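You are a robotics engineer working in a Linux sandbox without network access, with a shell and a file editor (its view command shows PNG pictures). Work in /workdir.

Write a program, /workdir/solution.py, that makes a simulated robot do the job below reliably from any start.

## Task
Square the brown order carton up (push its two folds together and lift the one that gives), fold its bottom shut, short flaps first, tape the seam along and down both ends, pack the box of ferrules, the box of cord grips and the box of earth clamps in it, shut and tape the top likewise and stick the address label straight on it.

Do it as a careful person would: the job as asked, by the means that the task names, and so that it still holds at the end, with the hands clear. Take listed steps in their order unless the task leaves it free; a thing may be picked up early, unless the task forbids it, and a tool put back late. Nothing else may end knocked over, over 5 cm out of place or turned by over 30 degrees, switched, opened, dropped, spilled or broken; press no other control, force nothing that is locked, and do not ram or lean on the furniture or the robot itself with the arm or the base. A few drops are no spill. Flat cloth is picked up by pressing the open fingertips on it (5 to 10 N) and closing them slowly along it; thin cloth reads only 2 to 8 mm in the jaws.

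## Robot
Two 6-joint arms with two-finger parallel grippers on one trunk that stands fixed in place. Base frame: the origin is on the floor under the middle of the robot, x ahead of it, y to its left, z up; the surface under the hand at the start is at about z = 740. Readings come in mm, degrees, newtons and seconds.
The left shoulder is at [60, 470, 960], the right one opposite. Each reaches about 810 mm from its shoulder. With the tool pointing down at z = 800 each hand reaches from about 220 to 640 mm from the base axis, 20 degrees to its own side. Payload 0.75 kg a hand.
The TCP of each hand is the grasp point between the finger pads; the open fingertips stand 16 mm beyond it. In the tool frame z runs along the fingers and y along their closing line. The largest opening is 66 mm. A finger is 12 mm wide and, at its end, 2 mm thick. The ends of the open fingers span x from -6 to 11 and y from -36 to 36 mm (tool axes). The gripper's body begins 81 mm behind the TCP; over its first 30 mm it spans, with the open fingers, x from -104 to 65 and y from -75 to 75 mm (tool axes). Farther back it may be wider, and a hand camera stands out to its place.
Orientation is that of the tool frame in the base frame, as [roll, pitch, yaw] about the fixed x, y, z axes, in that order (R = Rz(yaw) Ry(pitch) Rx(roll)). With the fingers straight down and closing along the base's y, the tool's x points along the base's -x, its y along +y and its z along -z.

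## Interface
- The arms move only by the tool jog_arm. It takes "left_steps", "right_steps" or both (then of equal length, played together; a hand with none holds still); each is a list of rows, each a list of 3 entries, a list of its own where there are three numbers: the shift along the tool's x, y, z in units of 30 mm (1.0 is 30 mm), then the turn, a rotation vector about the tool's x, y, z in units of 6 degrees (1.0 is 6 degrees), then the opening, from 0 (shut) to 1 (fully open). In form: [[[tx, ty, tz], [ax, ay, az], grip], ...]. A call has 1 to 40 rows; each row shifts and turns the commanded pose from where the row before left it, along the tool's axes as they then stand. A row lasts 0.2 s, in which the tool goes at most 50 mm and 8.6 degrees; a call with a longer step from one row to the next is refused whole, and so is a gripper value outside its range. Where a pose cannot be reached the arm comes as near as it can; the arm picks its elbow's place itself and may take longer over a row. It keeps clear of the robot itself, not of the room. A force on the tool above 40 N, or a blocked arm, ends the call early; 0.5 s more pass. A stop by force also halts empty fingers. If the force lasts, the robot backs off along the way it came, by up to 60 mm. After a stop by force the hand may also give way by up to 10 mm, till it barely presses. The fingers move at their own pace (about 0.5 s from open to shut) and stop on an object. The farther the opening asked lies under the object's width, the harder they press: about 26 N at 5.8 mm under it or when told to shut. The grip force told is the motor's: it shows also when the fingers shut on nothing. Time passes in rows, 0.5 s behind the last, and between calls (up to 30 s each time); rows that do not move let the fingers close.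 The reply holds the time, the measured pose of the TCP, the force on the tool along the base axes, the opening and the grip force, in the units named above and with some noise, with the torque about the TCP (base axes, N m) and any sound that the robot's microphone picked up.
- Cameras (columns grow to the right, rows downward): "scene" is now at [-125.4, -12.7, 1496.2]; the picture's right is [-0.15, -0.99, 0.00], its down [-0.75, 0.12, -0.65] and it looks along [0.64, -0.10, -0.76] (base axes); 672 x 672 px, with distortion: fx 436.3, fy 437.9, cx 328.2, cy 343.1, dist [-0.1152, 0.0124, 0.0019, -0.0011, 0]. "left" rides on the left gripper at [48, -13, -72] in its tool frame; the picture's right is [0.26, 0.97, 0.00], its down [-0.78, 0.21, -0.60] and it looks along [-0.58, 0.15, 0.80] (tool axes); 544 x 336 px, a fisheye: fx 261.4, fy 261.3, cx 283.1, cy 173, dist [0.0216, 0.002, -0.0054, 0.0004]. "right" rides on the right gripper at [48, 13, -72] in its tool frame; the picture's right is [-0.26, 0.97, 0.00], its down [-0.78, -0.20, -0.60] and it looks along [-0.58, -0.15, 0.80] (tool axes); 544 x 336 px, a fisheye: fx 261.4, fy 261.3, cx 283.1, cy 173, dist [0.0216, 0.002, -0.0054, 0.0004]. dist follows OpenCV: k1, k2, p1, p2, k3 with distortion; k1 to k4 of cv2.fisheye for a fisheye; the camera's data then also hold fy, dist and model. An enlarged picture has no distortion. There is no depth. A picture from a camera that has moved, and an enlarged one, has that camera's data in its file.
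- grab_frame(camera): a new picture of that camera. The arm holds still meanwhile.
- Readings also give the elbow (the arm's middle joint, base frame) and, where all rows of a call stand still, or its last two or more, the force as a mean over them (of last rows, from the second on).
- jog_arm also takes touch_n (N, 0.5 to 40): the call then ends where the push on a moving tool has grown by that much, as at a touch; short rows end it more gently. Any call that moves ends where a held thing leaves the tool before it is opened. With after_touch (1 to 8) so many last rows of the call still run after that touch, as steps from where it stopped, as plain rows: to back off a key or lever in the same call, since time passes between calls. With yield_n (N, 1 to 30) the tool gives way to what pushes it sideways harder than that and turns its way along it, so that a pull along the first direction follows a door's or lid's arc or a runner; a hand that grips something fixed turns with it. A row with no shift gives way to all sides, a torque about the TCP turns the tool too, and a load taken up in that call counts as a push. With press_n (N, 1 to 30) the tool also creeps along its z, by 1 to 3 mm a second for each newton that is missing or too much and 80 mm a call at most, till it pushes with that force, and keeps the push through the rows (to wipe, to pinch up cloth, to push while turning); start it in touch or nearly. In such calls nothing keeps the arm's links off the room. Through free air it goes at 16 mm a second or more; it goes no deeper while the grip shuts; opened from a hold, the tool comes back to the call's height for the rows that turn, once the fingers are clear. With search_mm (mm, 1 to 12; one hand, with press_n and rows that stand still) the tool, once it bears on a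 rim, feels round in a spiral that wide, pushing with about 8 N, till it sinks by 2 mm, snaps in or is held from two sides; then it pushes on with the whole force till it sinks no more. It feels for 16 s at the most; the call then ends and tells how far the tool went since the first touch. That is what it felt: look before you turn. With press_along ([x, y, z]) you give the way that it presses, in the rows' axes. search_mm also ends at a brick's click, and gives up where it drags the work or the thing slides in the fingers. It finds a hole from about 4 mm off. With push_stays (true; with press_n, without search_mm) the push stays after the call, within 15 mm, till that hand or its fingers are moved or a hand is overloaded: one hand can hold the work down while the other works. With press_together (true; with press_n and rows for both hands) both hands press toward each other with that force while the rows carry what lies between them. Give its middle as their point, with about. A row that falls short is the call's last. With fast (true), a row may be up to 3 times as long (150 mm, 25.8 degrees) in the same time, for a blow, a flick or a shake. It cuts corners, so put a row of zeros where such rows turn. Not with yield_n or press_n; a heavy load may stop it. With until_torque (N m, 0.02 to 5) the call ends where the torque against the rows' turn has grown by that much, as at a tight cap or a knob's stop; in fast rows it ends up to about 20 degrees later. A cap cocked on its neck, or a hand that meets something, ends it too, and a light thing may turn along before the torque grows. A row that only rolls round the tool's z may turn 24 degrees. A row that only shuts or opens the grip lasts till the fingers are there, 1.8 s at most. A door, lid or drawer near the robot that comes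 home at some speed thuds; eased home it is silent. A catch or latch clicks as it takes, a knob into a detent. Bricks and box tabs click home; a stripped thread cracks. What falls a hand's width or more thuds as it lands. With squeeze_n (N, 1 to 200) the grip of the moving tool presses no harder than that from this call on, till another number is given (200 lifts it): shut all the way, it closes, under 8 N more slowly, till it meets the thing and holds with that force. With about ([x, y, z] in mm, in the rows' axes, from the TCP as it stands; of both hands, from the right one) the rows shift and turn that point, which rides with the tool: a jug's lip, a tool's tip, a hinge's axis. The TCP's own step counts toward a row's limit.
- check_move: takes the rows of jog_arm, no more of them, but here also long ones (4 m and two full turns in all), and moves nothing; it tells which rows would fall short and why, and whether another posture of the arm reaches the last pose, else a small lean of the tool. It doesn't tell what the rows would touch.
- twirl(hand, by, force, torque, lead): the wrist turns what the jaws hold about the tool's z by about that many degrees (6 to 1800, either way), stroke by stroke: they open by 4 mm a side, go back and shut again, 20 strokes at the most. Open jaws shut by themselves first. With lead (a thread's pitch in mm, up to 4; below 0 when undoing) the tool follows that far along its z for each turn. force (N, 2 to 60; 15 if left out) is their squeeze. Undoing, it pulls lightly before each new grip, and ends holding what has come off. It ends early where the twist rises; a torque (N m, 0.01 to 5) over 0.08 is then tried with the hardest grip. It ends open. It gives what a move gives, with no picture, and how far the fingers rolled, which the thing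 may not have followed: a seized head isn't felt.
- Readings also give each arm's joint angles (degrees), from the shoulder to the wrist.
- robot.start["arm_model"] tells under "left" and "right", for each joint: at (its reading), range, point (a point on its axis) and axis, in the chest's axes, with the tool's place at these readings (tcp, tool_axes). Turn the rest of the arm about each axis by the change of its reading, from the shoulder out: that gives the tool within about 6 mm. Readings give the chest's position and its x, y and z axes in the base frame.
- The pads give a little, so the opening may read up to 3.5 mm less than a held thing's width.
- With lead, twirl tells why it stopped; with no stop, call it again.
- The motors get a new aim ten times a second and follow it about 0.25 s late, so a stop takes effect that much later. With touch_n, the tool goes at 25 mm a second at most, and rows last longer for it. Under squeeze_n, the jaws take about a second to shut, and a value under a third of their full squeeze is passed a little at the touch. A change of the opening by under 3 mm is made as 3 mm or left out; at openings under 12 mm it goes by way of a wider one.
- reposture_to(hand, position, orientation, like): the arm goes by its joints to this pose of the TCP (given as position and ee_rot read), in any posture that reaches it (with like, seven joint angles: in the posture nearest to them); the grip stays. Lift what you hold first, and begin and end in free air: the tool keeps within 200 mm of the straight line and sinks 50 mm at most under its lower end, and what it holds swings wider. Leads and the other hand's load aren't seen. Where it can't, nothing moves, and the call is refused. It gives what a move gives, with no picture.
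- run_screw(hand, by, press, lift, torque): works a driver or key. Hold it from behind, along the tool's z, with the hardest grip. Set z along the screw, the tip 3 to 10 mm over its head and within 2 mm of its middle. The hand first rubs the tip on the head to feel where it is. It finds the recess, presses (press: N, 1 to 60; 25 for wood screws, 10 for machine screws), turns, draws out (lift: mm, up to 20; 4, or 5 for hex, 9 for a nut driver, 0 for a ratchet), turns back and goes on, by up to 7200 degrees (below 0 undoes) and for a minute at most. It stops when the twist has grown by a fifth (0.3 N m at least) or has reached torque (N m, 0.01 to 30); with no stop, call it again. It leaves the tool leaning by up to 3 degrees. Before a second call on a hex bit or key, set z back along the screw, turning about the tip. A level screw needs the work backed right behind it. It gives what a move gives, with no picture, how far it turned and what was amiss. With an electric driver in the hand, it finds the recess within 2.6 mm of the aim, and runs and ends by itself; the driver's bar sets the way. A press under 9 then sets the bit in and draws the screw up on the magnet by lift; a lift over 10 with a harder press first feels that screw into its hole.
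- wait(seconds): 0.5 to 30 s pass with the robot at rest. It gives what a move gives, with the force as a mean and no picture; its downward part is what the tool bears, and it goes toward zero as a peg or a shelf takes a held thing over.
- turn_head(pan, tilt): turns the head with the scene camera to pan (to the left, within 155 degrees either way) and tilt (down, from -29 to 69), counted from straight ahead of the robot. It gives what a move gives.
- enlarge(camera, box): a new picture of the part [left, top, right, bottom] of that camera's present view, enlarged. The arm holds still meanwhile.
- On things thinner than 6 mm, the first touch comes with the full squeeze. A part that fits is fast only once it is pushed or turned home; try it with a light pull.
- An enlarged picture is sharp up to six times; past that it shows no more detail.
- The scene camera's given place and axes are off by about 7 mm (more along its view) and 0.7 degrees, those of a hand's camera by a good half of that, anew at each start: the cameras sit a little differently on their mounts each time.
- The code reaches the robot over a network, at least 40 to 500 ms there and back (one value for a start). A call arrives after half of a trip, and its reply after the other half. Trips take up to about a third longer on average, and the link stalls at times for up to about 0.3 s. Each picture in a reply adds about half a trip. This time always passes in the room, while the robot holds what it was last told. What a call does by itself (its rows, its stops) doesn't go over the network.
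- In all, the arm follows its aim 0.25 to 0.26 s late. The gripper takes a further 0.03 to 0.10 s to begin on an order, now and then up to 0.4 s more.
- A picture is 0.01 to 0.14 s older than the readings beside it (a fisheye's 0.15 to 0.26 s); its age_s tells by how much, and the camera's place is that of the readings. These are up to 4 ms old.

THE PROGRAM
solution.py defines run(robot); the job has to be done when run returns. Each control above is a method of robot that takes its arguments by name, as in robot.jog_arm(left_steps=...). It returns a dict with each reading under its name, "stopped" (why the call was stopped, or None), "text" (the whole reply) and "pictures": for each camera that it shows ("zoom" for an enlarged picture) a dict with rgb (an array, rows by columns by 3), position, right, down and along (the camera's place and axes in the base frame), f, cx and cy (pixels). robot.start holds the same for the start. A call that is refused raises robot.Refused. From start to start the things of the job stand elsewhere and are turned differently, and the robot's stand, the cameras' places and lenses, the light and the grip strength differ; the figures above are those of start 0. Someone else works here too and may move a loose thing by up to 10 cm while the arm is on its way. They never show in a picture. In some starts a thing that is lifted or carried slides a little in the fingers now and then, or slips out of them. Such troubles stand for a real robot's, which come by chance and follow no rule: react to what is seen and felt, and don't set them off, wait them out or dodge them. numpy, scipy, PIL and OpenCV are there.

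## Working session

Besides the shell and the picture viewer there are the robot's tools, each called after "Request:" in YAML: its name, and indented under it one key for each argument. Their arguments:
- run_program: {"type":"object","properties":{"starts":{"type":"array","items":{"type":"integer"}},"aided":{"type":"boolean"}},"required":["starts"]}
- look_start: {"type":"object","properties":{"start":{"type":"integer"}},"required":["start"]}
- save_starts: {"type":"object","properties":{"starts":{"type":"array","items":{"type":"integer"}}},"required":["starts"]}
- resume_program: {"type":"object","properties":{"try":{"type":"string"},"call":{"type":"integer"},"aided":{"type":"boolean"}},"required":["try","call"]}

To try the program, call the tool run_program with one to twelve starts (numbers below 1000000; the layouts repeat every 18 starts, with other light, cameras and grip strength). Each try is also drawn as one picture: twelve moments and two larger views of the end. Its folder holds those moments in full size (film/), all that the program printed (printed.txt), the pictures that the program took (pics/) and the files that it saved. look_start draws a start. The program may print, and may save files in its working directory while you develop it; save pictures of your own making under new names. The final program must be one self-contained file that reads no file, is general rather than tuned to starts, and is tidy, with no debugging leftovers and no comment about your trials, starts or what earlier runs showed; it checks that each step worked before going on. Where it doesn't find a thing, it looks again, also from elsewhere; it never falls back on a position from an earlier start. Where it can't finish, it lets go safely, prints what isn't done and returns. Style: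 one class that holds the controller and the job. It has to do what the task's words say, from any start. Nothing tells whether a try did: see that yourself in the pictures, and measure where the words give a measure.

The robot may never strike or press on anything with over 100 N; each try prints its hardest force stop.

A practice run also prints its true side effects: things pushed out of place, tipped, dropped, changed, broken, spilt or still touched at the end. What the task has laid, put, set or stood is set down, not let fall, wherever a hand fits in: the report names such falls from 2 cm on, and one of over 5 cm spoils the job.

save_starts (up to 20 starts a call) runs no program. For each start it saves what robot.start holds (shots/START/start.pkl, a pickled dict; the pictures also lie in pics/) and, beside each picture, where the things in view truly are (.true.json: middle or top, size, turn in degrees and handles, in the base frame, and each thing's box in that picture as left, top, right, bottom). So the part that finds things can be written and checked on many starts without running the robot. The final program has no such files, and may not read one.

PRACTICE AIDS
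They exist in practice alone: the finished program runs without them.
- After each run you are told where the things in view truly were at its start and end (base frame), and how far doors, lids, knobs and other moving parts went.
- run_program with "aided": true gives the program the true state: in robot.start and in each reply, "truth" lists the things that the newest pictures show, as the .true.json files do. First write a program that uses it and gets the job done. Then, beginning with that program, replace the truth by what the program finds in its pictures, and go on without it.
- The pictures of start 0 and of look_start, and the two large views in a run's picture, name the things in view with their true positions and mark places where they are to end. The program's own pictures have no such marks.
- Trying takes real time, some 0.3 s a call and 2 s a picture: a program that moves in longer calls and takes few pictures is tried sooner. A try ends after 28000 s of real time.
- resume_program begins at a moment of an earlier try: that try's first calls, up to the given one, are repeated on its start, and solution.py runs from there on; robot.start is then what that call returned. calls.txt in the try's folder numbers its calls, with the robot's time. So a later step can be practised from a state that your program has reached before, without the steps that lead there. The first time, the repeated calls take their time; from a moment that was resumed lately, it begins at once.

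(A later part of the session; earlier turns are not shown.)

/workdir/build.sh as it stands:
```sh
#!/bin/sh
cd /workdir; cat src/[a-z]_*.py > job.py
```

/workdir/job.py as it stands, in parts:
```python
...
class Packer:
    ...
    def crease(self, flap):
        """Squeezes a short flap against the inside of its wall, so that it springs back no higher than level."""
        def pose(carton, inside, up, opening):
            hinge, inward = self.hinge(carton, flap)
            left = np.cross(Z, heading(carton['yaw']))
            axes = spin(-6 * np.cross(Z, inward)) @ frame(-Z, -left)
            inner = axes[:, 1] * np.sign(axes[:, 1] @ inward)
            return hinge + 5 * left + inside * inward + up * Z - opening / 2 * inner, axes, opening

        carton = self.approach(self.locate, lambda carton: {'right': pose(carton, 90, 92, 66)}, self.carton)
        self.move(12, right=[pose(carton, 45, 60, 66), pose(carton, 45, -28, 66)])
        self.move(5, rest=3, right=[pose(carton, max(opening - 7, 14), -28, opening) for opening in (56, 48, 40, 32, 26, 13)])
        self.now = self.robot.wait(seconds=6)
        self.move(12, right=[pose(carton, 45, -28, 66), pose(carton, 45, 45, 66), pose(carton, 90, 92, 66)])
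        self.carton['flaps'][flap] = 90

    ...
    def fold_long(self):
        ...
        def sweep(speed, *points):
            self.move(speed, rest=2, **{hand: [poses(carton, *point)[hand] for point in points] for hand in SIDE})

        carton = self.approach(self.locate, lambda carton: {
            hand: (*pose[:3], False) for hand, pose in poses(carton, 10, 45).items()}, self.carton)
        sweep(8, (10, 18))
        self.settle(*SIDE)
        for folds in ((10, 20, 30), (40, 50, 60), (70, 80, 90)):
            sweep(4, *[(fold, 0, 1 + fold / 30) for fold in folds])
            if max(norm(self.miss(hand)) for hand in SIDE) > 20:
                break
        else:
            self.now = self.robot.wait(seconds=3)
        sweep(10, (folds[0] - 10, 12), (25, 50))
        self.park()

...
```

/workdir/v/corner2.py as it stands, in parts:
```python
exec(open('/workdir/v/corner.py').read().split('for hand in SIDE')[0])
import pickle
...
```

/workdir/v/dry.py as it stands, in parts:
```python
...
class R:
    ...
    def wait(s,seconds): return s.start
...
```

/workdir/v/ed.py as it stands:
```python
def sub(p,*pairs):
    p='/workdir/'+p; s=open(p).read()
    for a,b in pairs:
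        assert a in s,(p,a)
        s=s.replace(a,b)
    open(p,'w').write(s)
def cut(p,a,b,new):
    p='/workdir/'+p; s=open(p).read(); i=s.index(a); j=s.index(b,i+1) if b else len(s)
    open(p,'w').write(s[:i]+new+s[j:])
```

```bash
cd /workdir; ./lg 095_start24 "" 70 200 | grep -v "^ #[0-9]* [LR] "
```

```text
 #115 legs [ 362.2 -152.5] yaw -14.4 ang 88 [0 0 0 0] q0.42 f0.74 | err [ 4.9 -2.4] -0.4 th 87.3 
 #117 legs [ 362.2 -152.5] yaw -14.4 ang 88 [0 0 0 0] q0.40 f0.72 | err [ 4.9 -2.4] -0.4 th 87.3 
 #122 legs [ 371.1 -154. ] yaw -13.8 ang 90 [40 0 0 0] q0.45 f0.72 | err [ 5.1 -3.3] -0.8 th 88.5 rB56
 #124 legs [ 371.1 -154. ] yaw -13.8 ang 90 [40 0 0 0] q0.38 f0.67 | err [ 5.1 -3.3] -0.8 th 88.5 rB56
 ! #126 stopped in row 9 (right hand): the held thing left the tool
 #132 legs [ 371.5 -153.6] yaw -11.6 ang 88 [102 0 0 0] q0.45 f0.74 | err [ 6. -3.5] -0.6 th 87.7 rB98
 #134 legs [ 371.9 -153.6] yaw -11.7 ang 88 [102 0 0 0] q0.45 f0.72 | err [ 6.4 -3.5] -0.7 th 87.7 rB98
 #139 legs [ 361.1 -154. ] yaw -12.6 ang 90 [102 0 56 0] q0.39 f0.70 | err [ 3.9 -3.5] -1.6 th 89.1 lB56 rB98
 #141 legs [ 361.1 -153.6] yaw -12.4 ang 90 [102 0 56 0] q0.38 f0.67 | err [ 3.9 -3.2] -1.4 th 89.1 lB56 rB98
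 #147 legs [ 358. -154.4] yaw -12.1 ang 89 [102 0 98 0] q0.44 f0.70 | err [ 5.4 -3. ] -1.1 th 88.6 lB96 rB97
 #148 fold_lon:1178 L [379.9 -41.6 933.4] m[-2. 0.8 -0.7] w66 F[-5 5 2] R [ 333.1 -266.8 933.9] m[-1. -0.4 -0.3] w66 F[1 1 3]
 #149 legs [ 358.4 -154.9] yaw -12.1 ang 89 [102 0 98 0] q0.41 f0.69 | err [ 5.8 -3.5] -1.1 th 88.6 lB96 rB97
 #150 fold_lon:1178 L [382.2 -42.2 934.9] m[0.2 0.2 0.8] w66 F[-5 5 2]
 #151 sweep:1176 L [376.6 -68.1 933.7] m[-0.1 1.2 -0.4] w66 F[-5 6 3] R [ 340.1 -241.1 934.3] m[ 0.1 -0.7 0.2] w66 F[-3 -2 3]
 #152 sweep:1176 L [391.3 -82.6 933.4] m[20. 11.9 1.7] w66 F[ 2 8 -1] R [ 351. -223. 932.9] m[ 5.6 -7.7 1.1] w66 F[-1 -8 -2]
 #153 sweep:1176 L [381.2 -44.7 933.8] m[-1. -0.9 1.1] w66 F[ 6 -7 -5] R [ 334.6 -266.1 933.7] m[ 0.1 -0.1 1. ] w66 F[-1 0 -6]
 #154 fold_lon:1189 L [ 300. 470.7 1057.2] m[-1.1 0.7 1.8] w66 F[6 0 3] R [ 301. -471.4 1055.6] m[-0. -1.4 0.2] w66 F[-1 0 -3]
 #155 legs [ 359.1 -157.1] yaw -12.1 ang 90 [90 7 90 12] q0.33 f0.70 | err [ 3.9 -3.7] -1.1 th 89.1 bB5 fB4 lB96 rB97
FAILED #155 a long flap stands too high [('fold_flaps', 1221)]
 #156 legs [ 358.6 -157.6] yaw -12.6 ang 90 [90 7 90 12] q0.32 f0.71 | err [ 3.4 -4.2] -1.6 th 89.1 bB5 fB4 lB96 rB97
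 #158 legs [ 359. -158.] yaw -12.6 ang 90 [90 7 90 12] q0.31 f0.68 | err [ 3.8 -4.5] -1.6 th 89.1 bB5 fB4 lB96 rB97
 ! #160 stopped in row 9 (right hand): the held thing left the tool
 #166 legs [ 359.4 -158.4] yaw -11.9 ang 90 [100 7 90 12] q0.38 f0.70 | err [ 4. -4.9] -1.9 th 88.2 bB5 fB4 lB96 rB98
 #168 legs [ 359.8 -156.5] yaw -11.0 ang 88 [100 7 90 12] q0.34 f0.64 | err [ 4.4 -3. ] -1.0 th 88.2 bB5 fB4 lB96 rB98
 ! #170 stopped in row 9 (right hand): the held thing left the tool
 #176 legs [ 353.6 -157. ] yaw -9.3 ang 90 [100 7 98 12] q0.34 f0.66 | err [ 4.3 -3.3] -0.3 th 88.0 bB5 fB4 lB99 rB98
 #177 fold_lon:1178 L [369.5 -43.7 932.6] m[-2.6 0.3 -1.6] w66 F[-5 6 2] R [ 333.4 -270.5 933.4] m[-1.7 -0.5 -0.7] w65 F[ 0 -1 2]
 #178 legs [ 354.4 -157. ] yaw -9.3 ang 89 [100 7 98 12] q0.38 f0.66 | err [ 5.1 -3.3] -0.3 th 88.0 bB5 fB4 lB99 rB98
 #179 fold_lon:1178 L [371.8 -43.7 931.2] m[-0.4 0.4 -2.9] w66 F[-4 4 1] R [ 336.1 -270.5 935.3] m[ 1. -0.5 1.2] w65 F[-1 -1 -6]
 #180 fold_lon:1178 L [371.7 -43.8 932.5] m[-0.4 0.2 -1.7] w66 F[-2 2 2]
 #181 sweep:1176 L [368.5 -69.9 936. ] m[-0. 0.8 1.8] w66 F[-4 7 1] R [ 340.7 -243.8 934.8] m[ 0.5 -0.5 0.6] w65 F[-3 -2 2]
 #182 fold_lon:1181 L [368.6 -71.1 933.7] m[ 0. -0.4 -0.5] w66 F[-6 5 3]
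 #183 sweep:1176 L [381.2 -87.3 934.8] m[16.8 8.7 3.1] w66 F[ 2 8 -2] R [ 350.3 -223.9 934.4] m[ 6. -6. 2.7] w65 F[-1 -8 -1]
 #184 sweep:1176 L [386.3 -94. 926.8] m[23.4 10.9 5.3] w66 F[-2 11 6] R [ 352.2 -214.3 924.5] m[ 6.3 -5.3 3.1] w66 F[ 2 -5 1]
 #185 sweep:1176 L [372.7 -46.9 934.1] m[-0.1 -2. 1.4] w66 F[ 6 -7 -4] R [ 335.9 -267.8 933. ] m[-0.1 1.3 0.3] w65 F[2 2 2]
 #186 fold_lon:1189 L [ 301.8 470.3 1054.9] m[ 0.8 0.3 -0.5] w66 F[ 6 -1 1] R [ 300.8 -470.7 1054.3] m[-0.3 -0.7 -1.1] w65 F[ 0 -1 -3]
 #187 legs [ 349.4 -159.4] yaw -10.7 ang 92 [90 20 90 25] q0.45 f0.72 | err [ 4.9 -1.9] -0.7 th 92.5 bB26 fB20 lB99 rB98
FAILED #187 a long flap stands too high [('fold_flaps', 1221)]
```

```bash
cd /workdir; cat > /tmp/e5.py <<'E'
import sys; sys.path.insert(0,'/workdir/v')
from ed import *
sub('src/g_flaps.py',("(fold, 0, 1 + fold / 30)","(fold, 0, min(fold / 3, 8.5))"),("> 20:\n                break","> 24:\n                break"),
("self.robot.wait(seconds=6)","self.robot.wait(seconds=6 if carton['lie'] == 'upright' else 3)"))
E
python3 /tmp/e5.py; ./build.sh; python3 -c "import job"; grep -n "fold / 3\|> 24\|seconds=6" job.py
```

```text
1117:        self.now = self.robot.wait(seconds=6 if carton['lie'] == 'upright' else 3)
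1183:            sweep(4, *[(fold, 0, min(fold / 3, 8.5)) for fold in folds])
1184:            if max(norm(self.miss(hand)) for hand in SIDE) > 24:
```

Request:
resume_program:
  try: "094_start24"
  call: 114
  aided: true

```text
start 24: the program ran to its end; ended at 372 s after 46 calls; force stops 0; side effects: none; picture: runs/096_start24/film.png
truly, at the start (base frame, mm): brown order carton middle [427.0, -99.0, 742.0], turned -91.0 degrees; box of ferrules middle [524.0, 105.0, 765.0], turned 97.0 degrees; brown order carton inside top [377.0, -98.0, 813.0], turned -91.0 degrees; box of cord grips middle [432.0, 98.0, 766.0], turned 90.0 degrees; box of earth clamps middle [340.0, 91.0, 764.0], turned 96.0 degrees; address label middle [454.0, 275.0, 815.0], turned -91.0 degrees; label feeder middle [487.0, 274.0, 777.0], turned -91.0 degrees; order tray middle [432.0, 98.0, 745.0], turned 94.0 degrees; brown order carton front bottom flap middle [336.0, -97.0, 742.0], turned to 0.0 degrees (shut 90.0, open 0.0); brown order carton left bottom flap middle [340.0, -67.0, 748.0], turned to 0.0 degrees (shut 90.0, open 0.0); brown order carton back bottom flap middle [332.0, -237.0, 751.0], turned to 0.0 degrees (shut 90.0, open 0.0); brown order carton left wall middle [428.0, -69.0, 748.0], turned to 2.0 degrees (shut 90.0, open 0.0); brown order carton back wall middle [424.0, -239.0, 751.0], turned to 178.0 degrees (shut 90.0, open 0.0); brown order carton left top flap middle [515.0, -71.0, 748.0], turned to 0.0 degrees (shut 90.0, open 0.0); brown order carton front top flap middle [518.0, -101.0, 742.0], turned to 0.0 degrees (shut 90.0, open 0.0); brown order carton back top flap middle [515.0, -241.0, 751.0], turned to 0.0 degrees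 (shut 90.0, open 0.0)
truly, at the end (base frame, mm): brown order carton middle [375.0, -80.0, 866.0], turned 169.0 degrees; box of ferrules middle [524.0, 105.0, 765.0], turned 97.0 degrees; brown order carton inside top [361.0, -150.0, 916.0], turned 169.0 degrees; box of cord grips middle [432.0, 98.0, 766.0], turned 90.0 degrees; box of earth clamps middle [340.0, 91.0, 764.0], turned 96.0 degrees; address label middle [454.0, 275.0, 815.0], turned -91.0 degrees; brown order carton back bottom flap middle [347.0, -192.0, 945.0], turned to 51.1 degrees (shut 90.0, open 0.0); brown order carton back wall middle [341.0, -219.0, 866.0], turned to 92.4 degrees (shut 90.0, open 0.0); green tape gun middle [413.0, -474.0, 769.0], turned 9.0 degrees; brown order carton right bottom flap middle [293.0, -138.0, 915.0], turned to 94.5 degrees (shut 90.0, open 0.0); brown order carton left bottom flap middle [424.0, -161.0, 915.0], turned to 94.5 degrees (shut 90.0, open 0.0); brown order carton back top flap middle [342.0, -219.0, 775.0], turned to 0.8 degrees (shut 90.0, open 0.0); brown order carton front bottom flap middle [370.0, -107.0, 944.0], turned to 51.3 degrees (shut 90.0, open 0.0); brown order carton left wall middle [458.0, -170.0, 866.0], turned to 87.6 degrees (shut 90.0, open 0.0); brown order carton right wall middle [258.0, -129.0, 866.0], turned to 87.6 degrees (shut 90.0, open 0.0); label feeder middle [487.0, 274.0, 777.0], turned -91.0 degrees
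truly, parts that move: brown order carton front bottom flap turns from 90 (shut) to 0 (open) degrees: 0 at the start, 0 to 90.5 on the way, 51.3 at the end; brown order carton left bottom flap turns from 90 (shut) to 0 (open) degrees: 0 at the start, 0 to 161.4 on the way, 94.5 at the end; brown order carton back bottom flap turns from 90 (shut) to 0 (open) degrees: 0 at the start, -0.5 to 90.5 on the way, 51.1 at the end; brown order carton left wall turns from 90 (shut) to 0 (open) degrees: 2 at the start, 2 to 89.2 on the way, 87.6 at the end; brown order carton back wall turns from 90 (shut) to 0 (open) degrees: 178 at the start, 90.8 to 178 on the way, 92.4 at the end; brown order carton left top flap turns from 90 (shut) to 0 (open) degrees: 0 at the start, 0 to 0 on the way, 0 at the end; brown order carton front top flap turns from 90 (shut) to 0 (open) degrees: 0 at the start, 0 to 2.6 on the way, 0.8 at the end; brown order carton back top flap turns from 90 (shut) to 0 (open) degrees: 0 at the start, 0 to 1.9 on the way, 0.8 at the end
resumed 252.5_290_475_298.pkl 252.5_290_475_298 stage 3
stage 4 real 170
```

```bash
cd /workdir; ./lg 096_start24 "" 70 200 | grep -v "^ #[0-9]* [LR] " | tail -n +8
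```

```text
 #140 legs [ 362.4 -152.6] yaw -12.8 ang 90 [98 0 56 0] q0.36 f0.66 | err [ 5.3 -3.4] -0.8 th 89.2 lB56 rB95
 #147 legs [ 361.1 -153. ] yaw -12.2 ang 89 [98 0 96 0] q0.43 f0.69 | err [ 5.4 -3.6] -1.2 th 88.7 lB95 rB95
 #148 fold_lon:1178 L [384. -40.9 934. ] m[-1.3 0.2 -0.2] w66 F[-5 5 2] R [ 334.8 -266.2 931.4] m[-2.2 -1.3 -2.8] w66 F[0 0 4]
 #149 legs [ 361.1 -153.4] yaw -12.6 ang 89 [98 0 96 0] q0.41 f0.68 | err [ 5.4 -4. ] -1.6 th 88.7 lB95 rB95
 #150 fold_lon:1178 R [ 337.9 -266.4 935.9] m[ 1. -1.5 1.7] w66 F[-1 -1 -5]
 #151 fold_lon:1178 R [ 337.2 -265.1 932.9] m[ 0.2 -0.2 -1.3] w66 F[-4 0 2]
 #152 sweep:1176 L [379.4 -66.4 934.2] m[-0.7 1.6 0. ] w66 F[-5 7 3] R [ 342.7 -238.5 933.6] m[ 0.6 0.2 -0.6] w66 F[-2 -1 3]
 #153 sweep:1176 L [378.3 -88.7 932.7] m[3.7 4.4 0.9] w66 F[ 3 6 -1] R [ 348.6 -214.3 931.7] m[ 0.9 -0.7 -0. ] w66 F[-1 -7 -2]
 #154 sweep:1176 L [376.2 -96.1 922.6] m[3.6 5.8 1.2] w66 F[-1 7 8] R [ 350.3 -205. 922.2] m[ 0.6 -0.1 0.8] w66 F[ 2 -2 3]
 #155 sweep:1176 L [372.7 -98.5 901.6] m[ 1. 7.3 -1.1] w66 F[-4 6 8] R [ 349.6 -203.6 901.6] m[-0.9 -2.6 -1.1] w66 F[-3 -2 8]
 #157 sweep:1176 L [384.9 -41.6 934.6] m[-0.9 0.9 1.9] w66 F[ 1 -2 3] R [ 336.3 -262.8 933. ] m[-0.2 1.5 0.3] w66 F[1 1 1]
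 #158 fold_lon:1189 L [ 300.4 470.9 1055.8] m[-0.7 0.9 0.4] w66 F[ 6 -1 3] R [ 300.5 -471.4 1054.1] m[-0.6 -1.4 -1.3] w66 F[ 1 0 -3]
 #159 legs [ 362.6 -152.2] yaw -11.8 ang 88 [90 51 90 52] q0.44 f0.68 | err [ 4.2 -2.1] -0.8 th 87.6 bB51 fB51 lB94 rB94
== folding its bottom done: call 160 t=372
```

```bash
cd /workdir; ./lg 094_start23 "folding its bottom done" 200 175 | grep -v "swivel\|^ #[0-9]* [LR] \|stroke:" | head -75
```

```text
== folding its bottom done: call 175 t=406
 #176 legs [ 365.5 -160. ] yaw -11.1 ang 89 [90 52 90 48] q0.57 f0.82 | err [5.7 6.9] 0.9 th 88.1 bB44 fB53 lB88 rB88
 tape False
 #177 legs [ 365.9 -160. ] yaw -11.1 ang 89 [90 52 90 48] q0.59 f0.83 | err [6.1 6.9] 0.9 th 88.1 bB44 fB53 lB88 rB88
 #189 hold [-40. -17. -13.] 39.4 w 22.2 0.7472274546229982 true tip [-39.7 -12.6 -27.8] lean 39.6 roller err [-14.4 -9. 0.6]
 #190 legs [ 365.1 -159.6] yaw -11.1 ang 90 [90 52 90 48] q0.57 f0.82 | err [5.4 7.3] 0.9 th 88.1 bB44 fB53 lB88 rB88
 #194 legs [ 366.2 -152.9] yaw -11.0 ang 88 [90 90 90 90] q0.53 f0.77 | err [5.7 8. ] 1.0 th 87.9 bB90 fB89 fT10 lB90 rB90
 #200 roll [-50. 15. 0. 4.9] miss [-1.7 -2.1 -6.1] dq [-0.1 -0.1 0.3 0.5 0.4 0.8] w 21.8 []
 #201 roll [-50. 9. 0. 4.9] miss [-0.5 -2.1 -3.5] dq [-0.1 -0.1 0.1 0.5 0.2 0.1] w 21.8 []
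 #202 roll [-50. 5.5 0. 4.9] miss [-0.4 -1.4 -2.2] dq [-0. 0. 0. 0.4 0.1 -0.1] w 22.2 []
 #204 roll [-118. -22.7 4. 0. ] miss [ 4.7 -4.3 4.2] dq [-0.1 -0.1 0.3 -0. -0.6 -1.2] w 21.8 []
 #205 roll [-112.6 -22.7 4. 0. ] miss [ 1.3 -0.5 6. ] dq [ 0.4 -0.1 0.2 -0.3 -0.5 -1.3] w 21.8 []
 #206 roll [-111.2 -14.7 4. 0. ] miss [ 0.7 -1.6 4.7] dq [ 0.4 -0.3 0.1 -0. -0.7 -0.7] w 22.2 []
 #207 roll [-111.2 -30.7 4. 0. ] miss [ 2.3 -2.1 5.1] dq [ 0.2 -0.3 0.3 -0.2 -0.7 -0.7] w 22.2 []
 #208 roll [-111.2 -38.7 4. 0. ] miss [ 3.4 -3.6 4.5] dq [ 0.1 -0.2 0.3 -0.1 -0.8 -0.7] w 22.2 []
 #209 roll [-111.2 -46.7 4. 0. ] miss [ 3.9 -5.3 4.2] dq [-0. -0.1 0.2 0.4 -0.7 -1.1] w 22.6 []
 #210 roll [-111.2 -54.7 4. 0. ] miss [ 5. -5.7 3.9] dq [-0.1 0. 0.3 0.2 -0.8 -0.9] w 22.6 []
 #211 roll [-111.2 -61.7 4. 0. ] miss [ 5.9 -6.2 4.7] dq [-0.2 -0.4 0.7 -0.1 -0.6 -0.9] w 22.6 []
 #215 hold [-41.5 -17. -14. ] 36.4 w 22.2 0.7509733377310743 true tip [-40.3 -12.4 -28. ] lean 36.8 roller err [-15.7 -7.5 2.1]
 #216 legs [ 365.5 -158.4] yaw -11.1 ang 88 [90 90 90 90] q0.56 f0.79 | err [5.9 7.5] 0.9 th 88.0 bB91 fB90 fT6 lB95 rB103
 tape False
 #223 roll [-50. 15. 0. 5.6] miss [-3.8 -1.1 -6.8] dq [-0. -0.5 0.3 0.8 0.7 1. ] w 21.8 ['rip']
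 #224 roll [-50. 9. 0. 5.6] miss [-2.7 -0.8 -4.2] dq [ 0.2 -0.4 0.4 0.2 0.3 0.8] w 21.8 []
 #225 roll [-50. 4.8 0. 5.6] miss [-2.2 -0.5 -2.4] dq [ 0.3 -0.4 0.5 -0.1 0.1 0.7] w 22.2 []
 #227 roll [-118. -23.5 4.7 0. ] miss [ 5.6 -5.3 7.1] dq [-0. -0.5 0.5 -0.1 -0.9 -1.3] w 21.8 ['rip']
 #228 roll [-112. -23.5 4.7 0. ] miss [ 1.6 -0.6 8.2] dq [ 0.5 -0.3 0.1 -0.3 -0.8 -1.5] w 21.8 []
 #229 roll [-110.4 -15.5 4.7 0. ] miss [ 0.7 -1.1 5.8] dq [ 0.6 -0.2 0.3 -0.3 -0.9 -0.6] w 22.2 []
 #230 roll [-110.4 -31.5 4.7 0. ] miss [ 2.9 -1.2 6.9] dq [ 0.3 -0.2 0.5 -0.7 -0.9 -0.6] w 22.2 ['rip']
 #231 roll [-110.4 -39.5 4.7 0. ] miss [ 4.6 -2.3 7.8] dq [ 0. -0.6 0.6 -0.6 -0.8 -0.9] w 22.6 ['rip']
 #232 roll [-110.4 -47.5 4.7 0. ] miss [ 5.2 -4.6 7. ] dq [ 0.1 -0.7 1. -0.6 -0.8 -0.9] w 22.6 []
 #233 roll [-110.4 -55.5 4.7 0. ] miss [ 6.5 -5.6 7.2] dq [-0.2 -0.5 0.6 -0.1 -0.9 -1.1] w 22.6 []
 #234 roll [-110.4 -62.5 4.7 0. ] miss [ 6.7 -6.1 7.4] dq [-0.2 -0.5 0.6 0. -1. -1.2] w 23.0 []
 #238 hold [-43. -17. -11.5] 34.9 w 22.2 0.7616021961555163 true tip [-40.5 -11. -28.4] lean 35.2 roller err [-19. -11.1 3.3]
 #239 legs [ 365.1 -159.5] yaw -11.1 ang 88 [90 90 90 90] q0.48 f0.79 | err [5.4 8.4] 0.9 th 88.1 bB91 fB90 fT4 lB95 rB103
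 tape True
 #253 legs [ 365.1 -160. ] yaw -10.8 ang 88 [90 90 90 90] q0.48 f0.82 | err [6.4 6.9] 1.2 th 88.1 bB91 fB90 lB92 rB96
 tape True
== taping one end of its bottom done: call 254 t=582
 #255 legs [ 365.1 -160. ] yaw -11.1 ang 88 [90 90 90 90] q0.48 f0.82 | err [6.4 6.9] 0.9 th 88.1 bB91 fB90 lB92 rB96
 #258 legs [ 365.1 -160. ] yaw -11.1 ang 88 [90 90 90 90] q0.47 f0.78 | err [6.4 6.9] 0.9 th 88.1 bB91 fB90 lB92 rB96
 #266 legs [ 357.4 -160. ] yaw -92.4 ang 88 [90 90 90 90] q0.52 f0.80 | err [-137.6 13.5] -179.4 th 88.1 bB90 fB90 lB91 rB93
 #269 legs [ 357.4 -160. ] yaw -92.2 ang 88 [90 90 90 90] q0.49 f0.78 | err [-137.6 13.5] -179.2 th 88.1 bB90 fB90 lB91 rB93
 #275 legs [ 349.8 -158.1] yaw -185.2 ang 88 [90 90 90 90] q0.50 f0.81 | err [ 21. 149.7] -179.2 th 88.1 bB90 fB90 lB90 rB91
== turning it round done: call 276 t=636
 #277 legs [ 349.8 -158.1] yaw -5.2 ang 88 [90 90 90 90] q0.50 f0.82 | err [ 21. 149.7] 0.8 th 88.1 bB90 fB90 lB90 rB91
 tape False
 #278 legs [ 349.8 -158.1] yaw -5.2 ang 88 [90 90 90 90] q0.50 f0.81 | err [ 21. 149.7] 0.8 th 88.1 bB90 fB90 lB90 rB91
 #289 hold [-43. -17. -14.] 39.0 w 21.8 0.7369263658876335 true tip [-42.5 -12.6 -29.3] lean 38.6 roller err [-12.7 -13.3 0.9]
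 #290 legs [ 349.8 -158.1] yaw -5.2 ang 88 [90 90 90 90] q0.50 f0.81 | err [ 21. 149.7] 0.8 th 88.1 bB90 fB90 lB90 rB91
 #294 legs [ 349.8 -158.1] yaw -5.2 ang 88 [90 90 90 90] q0.48 f0.80 | err [ 21. 149.7] 0.8 th 88.1 bB90 fB90 lB90 rB91
 #300 roll [66. 15. 0. 4.9] miss [-4.3 -2.4 -4.3] dq [ 0.7 -0.4 0.6 1.3 -0.2 -0.5] w 21.8 []
 #301 roll [66. 10.7 0. 4.9] miss [-3.9 -3.4 -2.9] dq [ 0.8 -0.6 0.6 1.8 -0.2 -1.5] w 21.8 []
 #303 roll [-118. -18.2 4. 0. ] miss [ 4.7 -6. 4.9] dq [ 0.3 -0.5 0.6 0.3 -0.7 -1.8] w 21.8 []
 #304 roll [-112.7 -18.2 4. 0. ] miss [ 1.2 -3.4 6.1] dq [ 0.8 -0.4 0.3 0.3 -0.8 -1.8] w 22.2 []
 #305 roll [-111.2 -10.2 4. 0. ] miss [ 1.3 -4.4 3.5] dq [ 0.7 -0.5 0.4 0.4 -0.7 -1.2] w 22.2 []
 #306 roll [-111.2 -26.2 4. 0. ] miss [ 2.8 -5.6 5.2] dq [ 0.7 -0.4 0.5 0.5 -0.9 -1.6] w 22.2 []
 #307 roll [-111.2 -34.2 4. 0. ] miss [ 4.1 -7.1 5.4] dq [ 0.5 -0.7 0.6 0.7 -0.9 -1.6] w 22.6 []
 #308 roll [-111.2 -42.2 4. 0. ] miss [ 4.6 -8.6 4.1] dq [ 0.5 -0.6 0.7 0.8 -0.9 -1.6] w 22.6 []
 #309 roll [-111.2 -50.2 4. 0. ] miss [ 5.9 -7.9 6.9] dq [ 0.4 -0.7 0.7 0.6 -1. -1.8] w 22.6 []
 #310 roll [-111.2 -57.2 4. 0. ] miss [ 6.2 -9.5 6.1] dq [ 0.3 -0.7 0.6 1. -1. -1.9] w 22.6 []
 #314 hold [-44. -17. -14.] 39.0 w 22.2 0.7669141208312593 true tip [-41.4 -13.3 -28.9] lean 38.7 roller err [-18. -6.8 3.2]
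 #315 legs [ 349.8 -158.1] yaw -5.2 ang 88 [90 90 90 90] q0.43 f0.81 | err [ 21. 148.7] 0.8 th 88.1 bB90 fB90 lB90 rB91
 tape False
 #321 roll [66. 15. 0. 5.6] miss [-3.4 -3.4 -8.1] dq [ 0.1 -0.1 0.5 1. 0.4 -0.1] w 22.2 ['rip']
 #322 roll [66. 9. 0. 5.6] miss [-2.8 -4.6 -6.4] dq [-0. -0.4 0.7 0.7 0.4 -0.1] w 22.2 []
 #323 roll [66. 3. 0. 5.6] miss [-2.5 -4.3 -5.8] dq [-0. -0.4 0.6 0.7 0.5 -0.3] w 23.0 []
 #325 roll [-118. -28.8 4.7 0. ] miss [ 7.9 -7.6 5.5] dq [-0. -0.3 0.9 -0. -0.9 -1.6] w 22.2 []
 #326 roll [-112. -28.8 4.7 0. ] miss [ 3.9 -2.4 8. ] dq [ 0.5 -0.3 0.6 -0.4 -0.8 -1.7] w 22.2 []
 #327 roll [-107.9 -28.8 4.7 0. ] miss [ 0.8 -0.4 8.9] dq [ 0.9 -0.6 0.4 -0.3 -0.8 -1.7] w 22.2 []
 #328 roll [-107.1 -20.8 4.7 0. ] miss [ 2.9 -2.3 4.6] dq [ 0.2 -0.6 0.6 -0.3 -0.5 -0.6] w 22.6 []
 #329 roll [-107.1 -36.8 4.7 0. ] miss [ 4.4 -4.7 5.4] dq [ 0.2 -0.7 0.8 -0.1 -0.8 -0.7] w 23.0 []
 #330 roll [-107.1 -44.8 4.7 0. ] miss [ 5.4 -4.9 6. ] dq [ 0.2 -0.4 0.8 -0.2 -0.9 -1.1] w 23.0 []
 #331 roll [-107.1 -52.8 4.7 0. ] miss [ 6.6 -5.8 5.1] dq [-0.1 -0.4 0.9 -0.2 -0.7 -1. ] w 23.4 []
 #332 roll [-107.1 -60.8 4.7 0. ] miss [ 7.9 -7.4 5.7] dq [-0.1 -0.4 1.1 -0.2 -1. -0.9] w 23.4 []
 #333 roll [-107.1 -67.8 4.7 0. ] miss [ 8.6 -8.3 5.2] dq [-0.3 -0.4 0.9 0.1 -0.7 -1.3] w 23.8 []
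```

```bash
cd /workdir; cat src/c_calib.py; grep -n "def gunpose" -A14 dev.py
```

```text
    # ------------------------------------------------------------------ pictures and calibration

    def camera(self, picture, error=np.zeros(6)):
        axes = np.column_stack([picture['right'], picture['down'], picture['along']])
        return dict(picture, position=picture['position'] + error[:3], axes=spin(error[3:]) @ axes)

    def look(self, centre, radius):
        """An enlarged picture round a point, with true camera place and even colours."""
        pixel = project(self.overview, centre)
        half = radius * self.overview['f'] / norm(centre - self.overview['position'])
        size = self.overview['rgb'].shape[1::-1]
        box = np.clip(np.r_[pixel - half, pixel + half], 0, [*size, *size])
        reply = self.robot.enlarge(camera='scene', box=[int(edge) for edge in box])
        view = self.camera(reply['pictures']['zoom'], self.scene_error)
        view['rgb'] = (view['rgb'] * self.tint).astype(np.float32)
        return view

    def plan_view(self, views, points):
        """The colours at points, blended from the views that show them."""
        total, weights = np.zeros(points.shape), np.zeros(points.shape[:-1])
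        for view in views:
            pixels = project(view, points)
            inside = np.minimum(pixels, np.subtract(view['rgb'].shape[1::-1], 1) - pixels).min(-1)
            weight = np.clip(inside, 0, 200) ** 2 * ((points - view['position']) @ view['axes'][:, 2] > 20)
            total += sample(view['rgb'], pixels) * weight[..., None]
            weights += weight
        return (total / np.maximum(weights, 1e-9)[..., None]).astype(np.float32)

    def table_grid(self, z=TABLE, step=1):
        xs, ys = np.arange(190, 780, step), np.arange(-720, 520, step)
        return lattice(xs, ys, (z,)).reshape(len(xs), len(ys), 3)

    def woody(self, image):
        hue, saturation, value = self.hsv(image, 1)
        return (hue > 16) & (hue < 68) & (saturation > 0.14) & (saturation < 0.69) & (value > 75)

    def grain(self, image):
        grey = np.log(image.mean(2) + 10)
        band = cv2.GaussianBlur(grey, (0, 0), 1.2) - cv2.GaussianBlur(grey, (0, 0), 6)
        return band / np.sqrt(cv2.GaussianBlur(band * band, (0, 0), 8) + 1e-5)

    def match_grain(self, view, surface, reference, usable, reach, half=20):
        """Pairs of places where a hand camera and the scene camera show the same patch of the table."""
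        image = self.plan_view([view], surface)
        whole = cv2.erode(self.woody(image).astype(np.uint8), np.ones((2 * half + 7,) * 2, np.uint8), borderValue=0)
        grain, pairs = self.grain(image), []
        for i, j in np.argwhere(whole[::16, ::16]) * 16:
            top, left = max(0, i - half - reach), max(0, j - half - reach)
            fit = cv2.matchTemplate(reference[top:i + half + reach + 1, left:j + half + reach + 1],
                                    grain[i - half:i + half + 1, j - half:j + half + 1], cv2.TM_CCOEFF_NORMED)
            _, peak, _, (u, v) = cv2.minMaxLoc(fit)
            found = (top + v + half, left + u + half)
            if peak > 0.45 and 0 < u < fit.shape[1] - 1 and 0 < v < fit.shape[0] - 1 and usable[found]:
                fine = [(a - b) / (2 * (a + b - 2 * peak) - 1e-9) for a, b in (fit[[v - 1, v + 1], u], fit[v, [u - 1, u + 1]])]
                pairs.append((surface[i, j], surface[found] + vec(*fine, 0)))
        return np.array(pairs).reshape(-1, 2, 3)

    def register(self, picture, surface, reference, usable):
        """Rays of a hand camera and the places on the table that they truly meet, or None."""
        error = np.zeros(6)
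        for reach, scale in ((48, 6), (16, 2), (5, 0.6)):
            view = self.camera(picture, error)
            pairs = self.match_grain(view, surface, reference, usable, reach)
            if len(pairs) < 12:
                return None
            rays, places = (pairs[:, 0] - view['position']) @ view['axes'], pairs[:, 1]

            def misses(trial):
                moved = self.camera(picture, trial)
                hits = on_height(moved['position'], rays @ moved['axes'].T, places[:, 2])
                return np.r_[(hits - places)[:, :2].ravel(), scale * trial / (15, 15, 15, 4, 4, 4)]

            for width in (3 * scale, scale):
                error = least_squares(misses, error, loss='cauchy', f_scale=width).x
        good = np.flatnonzero(np.linalg.norm(misses(error)[:-6].reshape(-1, 2), axis=1) < 1)
        if len(good) < max(30, 0.4 * len(pairs)):
            return None
        good = good[np.linspace(0, len(good) - 1, 30).astype(int)]
        return rays[good], places[good]

    def fingertip_rays(self, pictures):
        """Rays to the outer corners of both open fingertips, which all pictures of a hand share."""
        grey = np.percentile([picture['rgb'].mean(2) for picture in pictures], 70, axis=0)
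        dark = (grey < 0.55 * np.median(grey[40:100, 200:340])).astype(np.uint8)
        dark[:70] = dark[:, :120] = dark[:, -120:] = 0
        _, labels, stats, _ = cv2.connectedComponentsWithStats(cv2.morphologyEx(dark, cv2.MORPH_OPEN, np.ones((2, 2))))
        fingers = sorted(np.argsort(-stats[1:, 4])[:2] + 1, key=lambda label: stats[label, 0])
        corners = []
        for label, inward in zip(fingers, (1, -1)):
            pixels = np.argwhere(labels == label)[:, ::-1]
            corners.append(pixels[np.argmin(pixels @ (-0.5 * inward, 1))])
        return fisheye_rays(pictures[0], np.array(corners)) if len(corners) == 2 else None

    def calibrate(self, views, flat):
        """Finds the joints' offsets and the cameras' errors from the wood grain that all cameras see."""
        surface = self.table_grid()
        across, along, _ = np.moveaxis((surface - flat['centre']) @ spin(Z * flat['yaw']), -1, 0)
        card = (abs(along) < 172) & (abs(across) < 127)
        surface[card, 2] = np.interp(along[card], (-170, 30, 170), (749, 753, 747))
        image = self.plan_view(views, surface)
        reference = self.grain(image)
        usable = cv2.erode(self.woody(image).astype(np.uint8), np.ones((31, 31), np.uint8))
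        sights, mounts, corners = [], {}, {}
        for hand in SIDE:
            pictures = []
            for posture in SURVEY_POSTURES:
                self.travel(**{hand: (vec(*posture), 66)})
                self.grip(hand, 66, rows=1)
                picture = self.robot.grab_frame(camera=hand)['pictures'][hand]
                pictures.append(picture)
                read = self.joints(hand) - self.offset[hand]
                tip, axes = forward(hand, read)
                mounts[hand] = (axes.T @ (picture['position'] - tip), axes.T @ self.camera(picture)['axes'])
                found = self.register(picture, surface, reference, usable)
                if found:
                    sights.append((hand, read, mounts[hand], *found))
            self.park(hand)
            corners[hand] = self.fingertip_rays(pictures)
        if any(sum(sight[0] == hand for sight in sights) < 4 for hand in SIDE):
            return False
        eye = views[0]['position']

        def misses(values):
            scene, arms = values[:6], dict(zip(SIDE, values[6:].reshape(2, 12)))
            out = [values / np.r_[5, 5, 5, 0.6, 0.6, 0.6, np.tile([3] * 6 + [4] * 3 + [0.4] * 3, 2)]]
            for hand, read, (place, turn), rays, places in sights:
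                tip, axes = forward(hand, read + arms[hand][:6])
                hits = on_height(tip + axes @ (place + arms[hand][6:9]),
                                 rays @ (axes @ spin(arms[hand][9:]) @ turn).T, places[:, 2])
                true = on_height(eye + scene[:3], (places - eye) @ spin(scene[3:]).T, places[:, 2])
                out.append((hits - true)[:, :2].ravel() / 1.5)
            for hand, (place, turn) in mounts.items():
                if corners[hand] is not None:
                    hits = on_height(place + arms[hand][6:9], corners[hand] @ (spin(arms[hand][9:]) @ turn).T, 0)
                    out.append((hits[:, :2] - [(5.4, -33.9), (5.4, 33.1)]).ravel() / 0.5)
            return np.concatenate(out)

        fit = least_squares(misses, np.zeros(30), loss='soft_l1')
        if np.median(abs(fit.fun)) > 1:
            return False
        self.scene_error = self.scene_error + fit.x[:6]
        for hand, arm in zip(SIDE, fit.x[6:].reshape(2, 12)):
            self.offset[hand] = arm[:6]
        return True

201:def gunpose(t,guess):
202-    from scipy.optimize import least_squares
203-    g=next((x for x in things(t) if 'gun' in x['name']),None)
204-    if g is None: return None
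205-    c=A(*g['centre']); hd=A(*g['handles'][0])
206-    def res(v):
207-        R=Ro.from_rotvec(v).as_matrix()@guess
208-        tilt=np.degrees(np.arccos(np.clip(R[2,2],-1,1))); yaw=np.degrees(np.arctan2(R[1,0],R[0,0]))
209-        return np.r_[R@A(-94,-16,0)+c-hd,tilt-g['tilt'],((yaw-g['yaw']+180)%360-180)*np.hypot(R[0,0],R[1,0]),v*.3]
210-    v=least_squares(res,np.zeros(3)).x
211-    return c,Ro.from_rotvec(v).as_matrix()@guess
212-ROLLER=A(141.5,-50.5,0)
213-def gunR(m,e):
214-    xg=-np.cos(np.radians(e))*m-np.sin(np.radians(e))*Z; zg=-np.cross(m,Z)
215-    return np.column_stack([xg,np.cross(zg,xg),zg])
```

```bash
cd /workdir; cat > v/rolls.py <<'E'
import sys,re
for f in sys.argv[1:]:
    print(f); line=''
    for l in open(f'runs/{f}/log.txt'):
        m=re.search(r'roll \[(.*?)\] miss \[(.*?)\].* w ([\d.]+) \[(.*)\]',l)
        if m:
            p=[float(x) for x in m[1].split()]; s=[float(x) for x in m[2].split()]; r='R' if 'rip' in m[4] else '-'
            line+=(f' T{p[1]:.0f}:{s[2]:.0f},{s[1]:.0f}' if p[3] else f' {p[0]+110:.0f}/{-p[1]:.0f}:{s[0]:.0f},{s[1]:.0f}')+f'w{10*(float(m[3])-22):.0f}{r}'
        elif l.startswith('   tape') and line: print('  ',line,l.split()[-1]); line=''
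        elif l.startswith('FAILED'): print('  ',line,l[:70].strip()); line=''
E
python3 v/rolls.py 094_start26 094_start29 094_start33 094_start23 094_start30; for n in 26 29 33 23 30; do grep -h -m3 " [LR] \[.*w [0-9.]* [0-9][0-9]\." runs/094_start$n/log.txt | cut -c1-110; done
```

```text
094_start26
    T15:-7,0w-2R T9:-3,1w-2R T6:-2,0w0- -8/22:3,-0w0R -5/14:2,-0w0R -5/30:3,-2w2R -5/38:4,-2w4R -5/46:5,-3w4- -5/54:5,-4w9- -5/61:6,-4w9- True
    T15:-6,-2w-2R T9:-3,-1w0- -8/20:2,-1w0R -6/12:2,-3w0- -6/28:2,-2w2R -6/36:3,-4w2- -6/44:3,-5w4R -6/52:4,-4w4- -6/59:4,-6w7- True
    FAILED #396 the box of cord grips was missed [('pack', 1568), ('take_b
    FAILED #467 a flap is jammed [('close_top', 1725), ('fold_flaps', 1165
    FAILED #476 a flap is jammed [('close_top', 1725), ('fold_flaps', 1165
    FAILED #484 a flap is jammed [('close_top', 1725), ('fold_flaps', 1165
094_start29
    FAILED #209 the long flaps are not held shut [('tape', 1329)]
    T15:-7,-1w-2R T9:-2,-1w-2- -8/19:2,-0w-2R -6/11:1,-2w-2- -6/27:1,-0w-2R -6/35:2,-2w-2- -6/43:2,-2w-2R -6/51:2,-2w-2- -6/58:3,-3w-2- True
    T15:-5,-2w-2R T10:-3,-3w-2- -8/19:1,-2w-2R -7/11:1,-4w-2- -7/27:1,-5w-2R -7/35:2,-4w-2- -7/43:2,-6w-2R -7/51:2,-5w-2- -7/58:3,-4w-2- True
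    FAILED #479 a flap is jammed [('close_top', 1725), ('fold_flaps', 1165
    FAILED #488 a flap is jammed [('close_top', 1725), ('fold_flaps', 1165
    FAILED #496 a flap is jammed [('close_top', 1725), ('fold_flaps', 1165
094_start33
    FAILED #190 a hand was stopped [('fold_flaps', 1176), ('fold_over', 11
    FAILED #191 a hand was stopped [('move', 406)]
    FAILED #192 the right hand cannot reach [ 334. -197. 1080.] [('move',
    T15:-7,-2w-2R T9:-3,-1w-2- -8/20:1,-3w-2R -6/12:-0,-2w-2- -6/28:-0,-1w-2- -6/36:3,-3w-2R -6/44:3,-3w-2- -6/52:4,-3w0R -6/59:4,-5w0- True
    T15:-7,-1w-2R T9:-3,-0w-2- -8/20:-1,-3w-2R -8/12:-0,-4w-2- -8/28:-0,-4w-2R -8/36:-0,-4w-2- -8/44:-0,-4w-2- -8/52:-1,-4w-2R -8/59:3,-7w-2- True
    FAILED #421 the box of ferrules was missed [('pack', 1568), ('take_box
    FAILED #435 the box of ferrules was missed [('pack', 1568), ('take_box
    FAILED #442 the box of ferrules is out of reach [('pack', 1568), ('tak
094_start23
    T15:-6,-2w-2- T9:-4,-2w-2- T6:-2,-1w2- -8/23:5,-4w-2- -3/23:1,-0w-2- -1/15:1,-2w2- -1/31:2,-2w2- -1/39:3,-4w2- -1/47:4,-5w6- -1/55:5,-6w6- -1/62:6,-6w6- False
    T15:-7,-1w-2R T9:-4,-1w-2- T5:-2,-0w2- -8/24:6,-5w-2R -2/24:2,-1w-2- -0/16:1,-1w2- -0/32:3,-1w2R -0/40:5,-2w6R -0/48:5,-5w6- -0/56:6,-6w6- -0/62:7,-6w10- True
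    T15:-4,-2w-2- T11:-3,-3w-2- -8/18:5,-6w-2- -3/18:1,-3w2- -1/10:1,-4w2- -1/26:3,-6w2- -1/34:4,-7w6- -1/42:5,-9w6- -1/50:6,-8w6- -1/57:6,-10w6- False
    T15:-8,-3w2R T9:-6,-5w2- T3:-6,-4w10- -8/29:8,-8w2- -2/29:4,-2w2- 2/29:1,-0w2- 3/21:3,-2w6- 3/37:4,-5w10- 3/45:5,-5w10- 3/53:7,-6w14- 3/61:8,-7w14- 3/68:9,-8w18- False
    T15:-11,-5w2- T9:-10,-5w6- T3:-10,-6w14- -8/29:7,-11w2- -2/29:4,-8w2- 3/29:2,-6w6- 6/21:2,-7w10- 6/37:4,-7w14- 6/45:6,-9w18- 6/53:7,-9w18- 6/61:8,-13w22- 6/68:10,-12w26- False
    FAILED #373 the tape does not cover the seam and its end [('tape', 134
    T15:-6,0w-2R T9:-5,1w2- T4:-3,-0w6R -8/25:6,-5w-2- -2/25:2,-1w-2- 0/17:2,-1w2- 0/33:3,-2w2- 0/41:4,-2w2- 0/49:4,-2w6- 0/57:5,-5w6- 0/64:6,-4w6- False
    T15:-9,-1w2R T9:-6,-1w2R T3:-7,-1w10- -8/29:5,-5w-2- -3/29:2,-1w2- -1/21:2,-1w2- -1/37:3,-5w6- -1/45:4,-6w6- -1/53:6,-6w10- -1/61:7,-5w10- -1/68:8,-7w14- False
    T15:-13,-4w2R T9:-12,-3w6- T3:-10,-2w14R -8/29:8,-11w2- -2/29:4,-7w2- 2/29:2,-5w6- 5/21:2,-5w6- 5/37:3,-4w10- 5/45:5,-4w14- 5/53:6,-7w18- 5/61:7,-9w18- 5/68:8,-10w18- False
    FAILED #477 the tape does not cover the seam and its end [('tape', 134
    T15:-7,-3w2- T9:-7,-2w6- T3:-6,-2w10- -8/29:6,-2w-2- -2/29:2,1w2- 0/21:1,-0w2- 0/37:2,-1w2- 0/45:3,-2w6- 0/53:5,-2w6- 0/61:6,-3w10- 0/68:6,-4w10- False
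    T15:-7,-2w-2R T9:-5,0w2- T4:-5,-0w6R -8/27:7,-2w-2- -2/27:2,2w2- 0/19:2,1w2- 0/35:4,0w6- 0/43:5,0w6- 0/51:6,-2w10- 0/59:7,-5w10- 0/66:8,-4w10- False
    T15:-13,-4w6R T9:-12,-4w10R T3:-11,-3w14- -8/29:8,-5w2- -2/29:4,-2w2- 2/29:2,-0w6- 5/21:3,-1w10- 5/37:5,-2w14- 5/45:6,-2w14- 5/53:8,-4w18- 5/61:9,-6w22- 5/68:10,-6w22- False
    FAILED #579 the tape does not cover the seam and its end [('tape', 134
094_start30
    T15:-4,-2w-4R T11:-2,-2w-4- -8/17:3,-6w-4R -4/17:0,-2w-4- -2/9:0,-2w-4- -2/25:1,-3w-1R -2/33:1,-4w-1- -2/41:3,-4w-1R -2/49:3,-5w-1- -2/56:3,-5w-1- True
    T15:-3,0w-1R -8/14:4,-6w-1R -4/14:1,-2w-1- -2/6:1,-3w-1- -2/22:1,-3w-1- -2/30:2,-6w-1- -2/38:2,-6w1- -2/46:3,-6w1- -2/53:2,-8w1- False
    T15:-6,-4w-1R T9:-4,-3w1- T6:-3,-3w3R -8/24:4,-9w-1- -4/24:1,-6w-1- -2/16:1,-7w1- -2/32:2,-8w1- -2/40:2,-10w3- -2/48:3,-10w3- -2/56:4,-10w3- -2/63:4,-12w3- False
    T15:-6,-3w1R T9:-5,-4w3R T4:-4,-4w5- -8/26:5,-8w-4- -2/26:1,-4w-1- -0/18:0,-6w-1- -0/34:1,-7w1- -0/42:3,-5w3- -0/50:3,-7w3- -0/58:2,-7w3- -0/65:4,-7w3- False
    FAILED #348 the tape does not cover the seam and its end [('tape', 134
    T15:-4,-0w-1R T11:-2,-1w1R -8/17:4,-4w-1R -4/17:2,-0w-1- -2/9:0,-3w-1- -2/25:1,-3w-1- -2/33:2,-3w1- -2/41:1,-5w1- -2/49:2,-4w1- -2/56:2,-6w1- False
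    T15:-5,-2w-1R T10:-3,-3w1R -8/19:5,-8w-1- -2/19:2,-3w-1- 0/11:0,-7w1- 0/27:1,-5w1- 0/35:3,-6w3- 0/43:4,-8w5- 0/51:5,-9w5- 0/58:4,-10w5- False
    T15:-7,-2w1R T9:-4,-2w3R T5:-4,-2w8- -8/25:6,-2w-1- -2/25:2,2w-1- -0/17:1,-0w1- -0/33:2,-0w3- -0/41:2,-2w3- -0/49:3,-1w3- -0/57:4,-3w3- -0/64:4,-4w3- False
    FAILED #446 the tape does not cover the seam and its end [('tape', 134
    FAILED #466 the tape gun is not in the hand as it should be [('tape',
   #467 R [ 250.4 -124.2  947. ] err [ 1.3 -0.7 -0.4] [-0.1  0.2 -0.2] w 0.0 18.3 q [ 53  15  91  16  83 -29]
   #476 R [ 257.3 -124.9  946.5] err [ 0.9 -2.  -0.9] [-0.2 -0.1 -0.3] w 0.0 18.3 q [ 52  15  91  16  83 -30]
   #484 R [ 263.7 -124.4  946.9] err [-0.3 -1.8 -0.6] [-0.3  0.1  0. ] w 0.0 17.3 q [ 51  16  89  16  84 -31]
   #209 L [ 408.7 -170.2  920.4] err [-5.8  1.1 -8.1] [ 0.9 -0.7 -0.8] w 0.0 23.5 q [53 51 56 71 33 95]
   #209 R [ 422.6 -329.5 1093.9] err [ 1.8 -0.   7.2] [ 0.1 -1.  -0.2] w 21.8 33.1 q [  1 -17 114  46  58 103]
   #479 R [ 248.3 -123.5  949.7] err [-1.3 -2.1  2.3] [-0.2  0.2 -0.2] w 0.0 25.5 q [ 53  14  92  17  83 -28]
   #190 L [ 359.  -168.9  924. ] err [ 3.9  6.3 -4.5] [-0.1  4.7  2.7] w 0.0 19.5 q [59 43 72 87 21 89]
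   #466 R [ 415.5 -334.3 1087.5] err [-5.4  5.5  0.8] [-0.9 -0.9  2.9] w 0.0 26.1 q [  0 -18 115  46  60 100]
```

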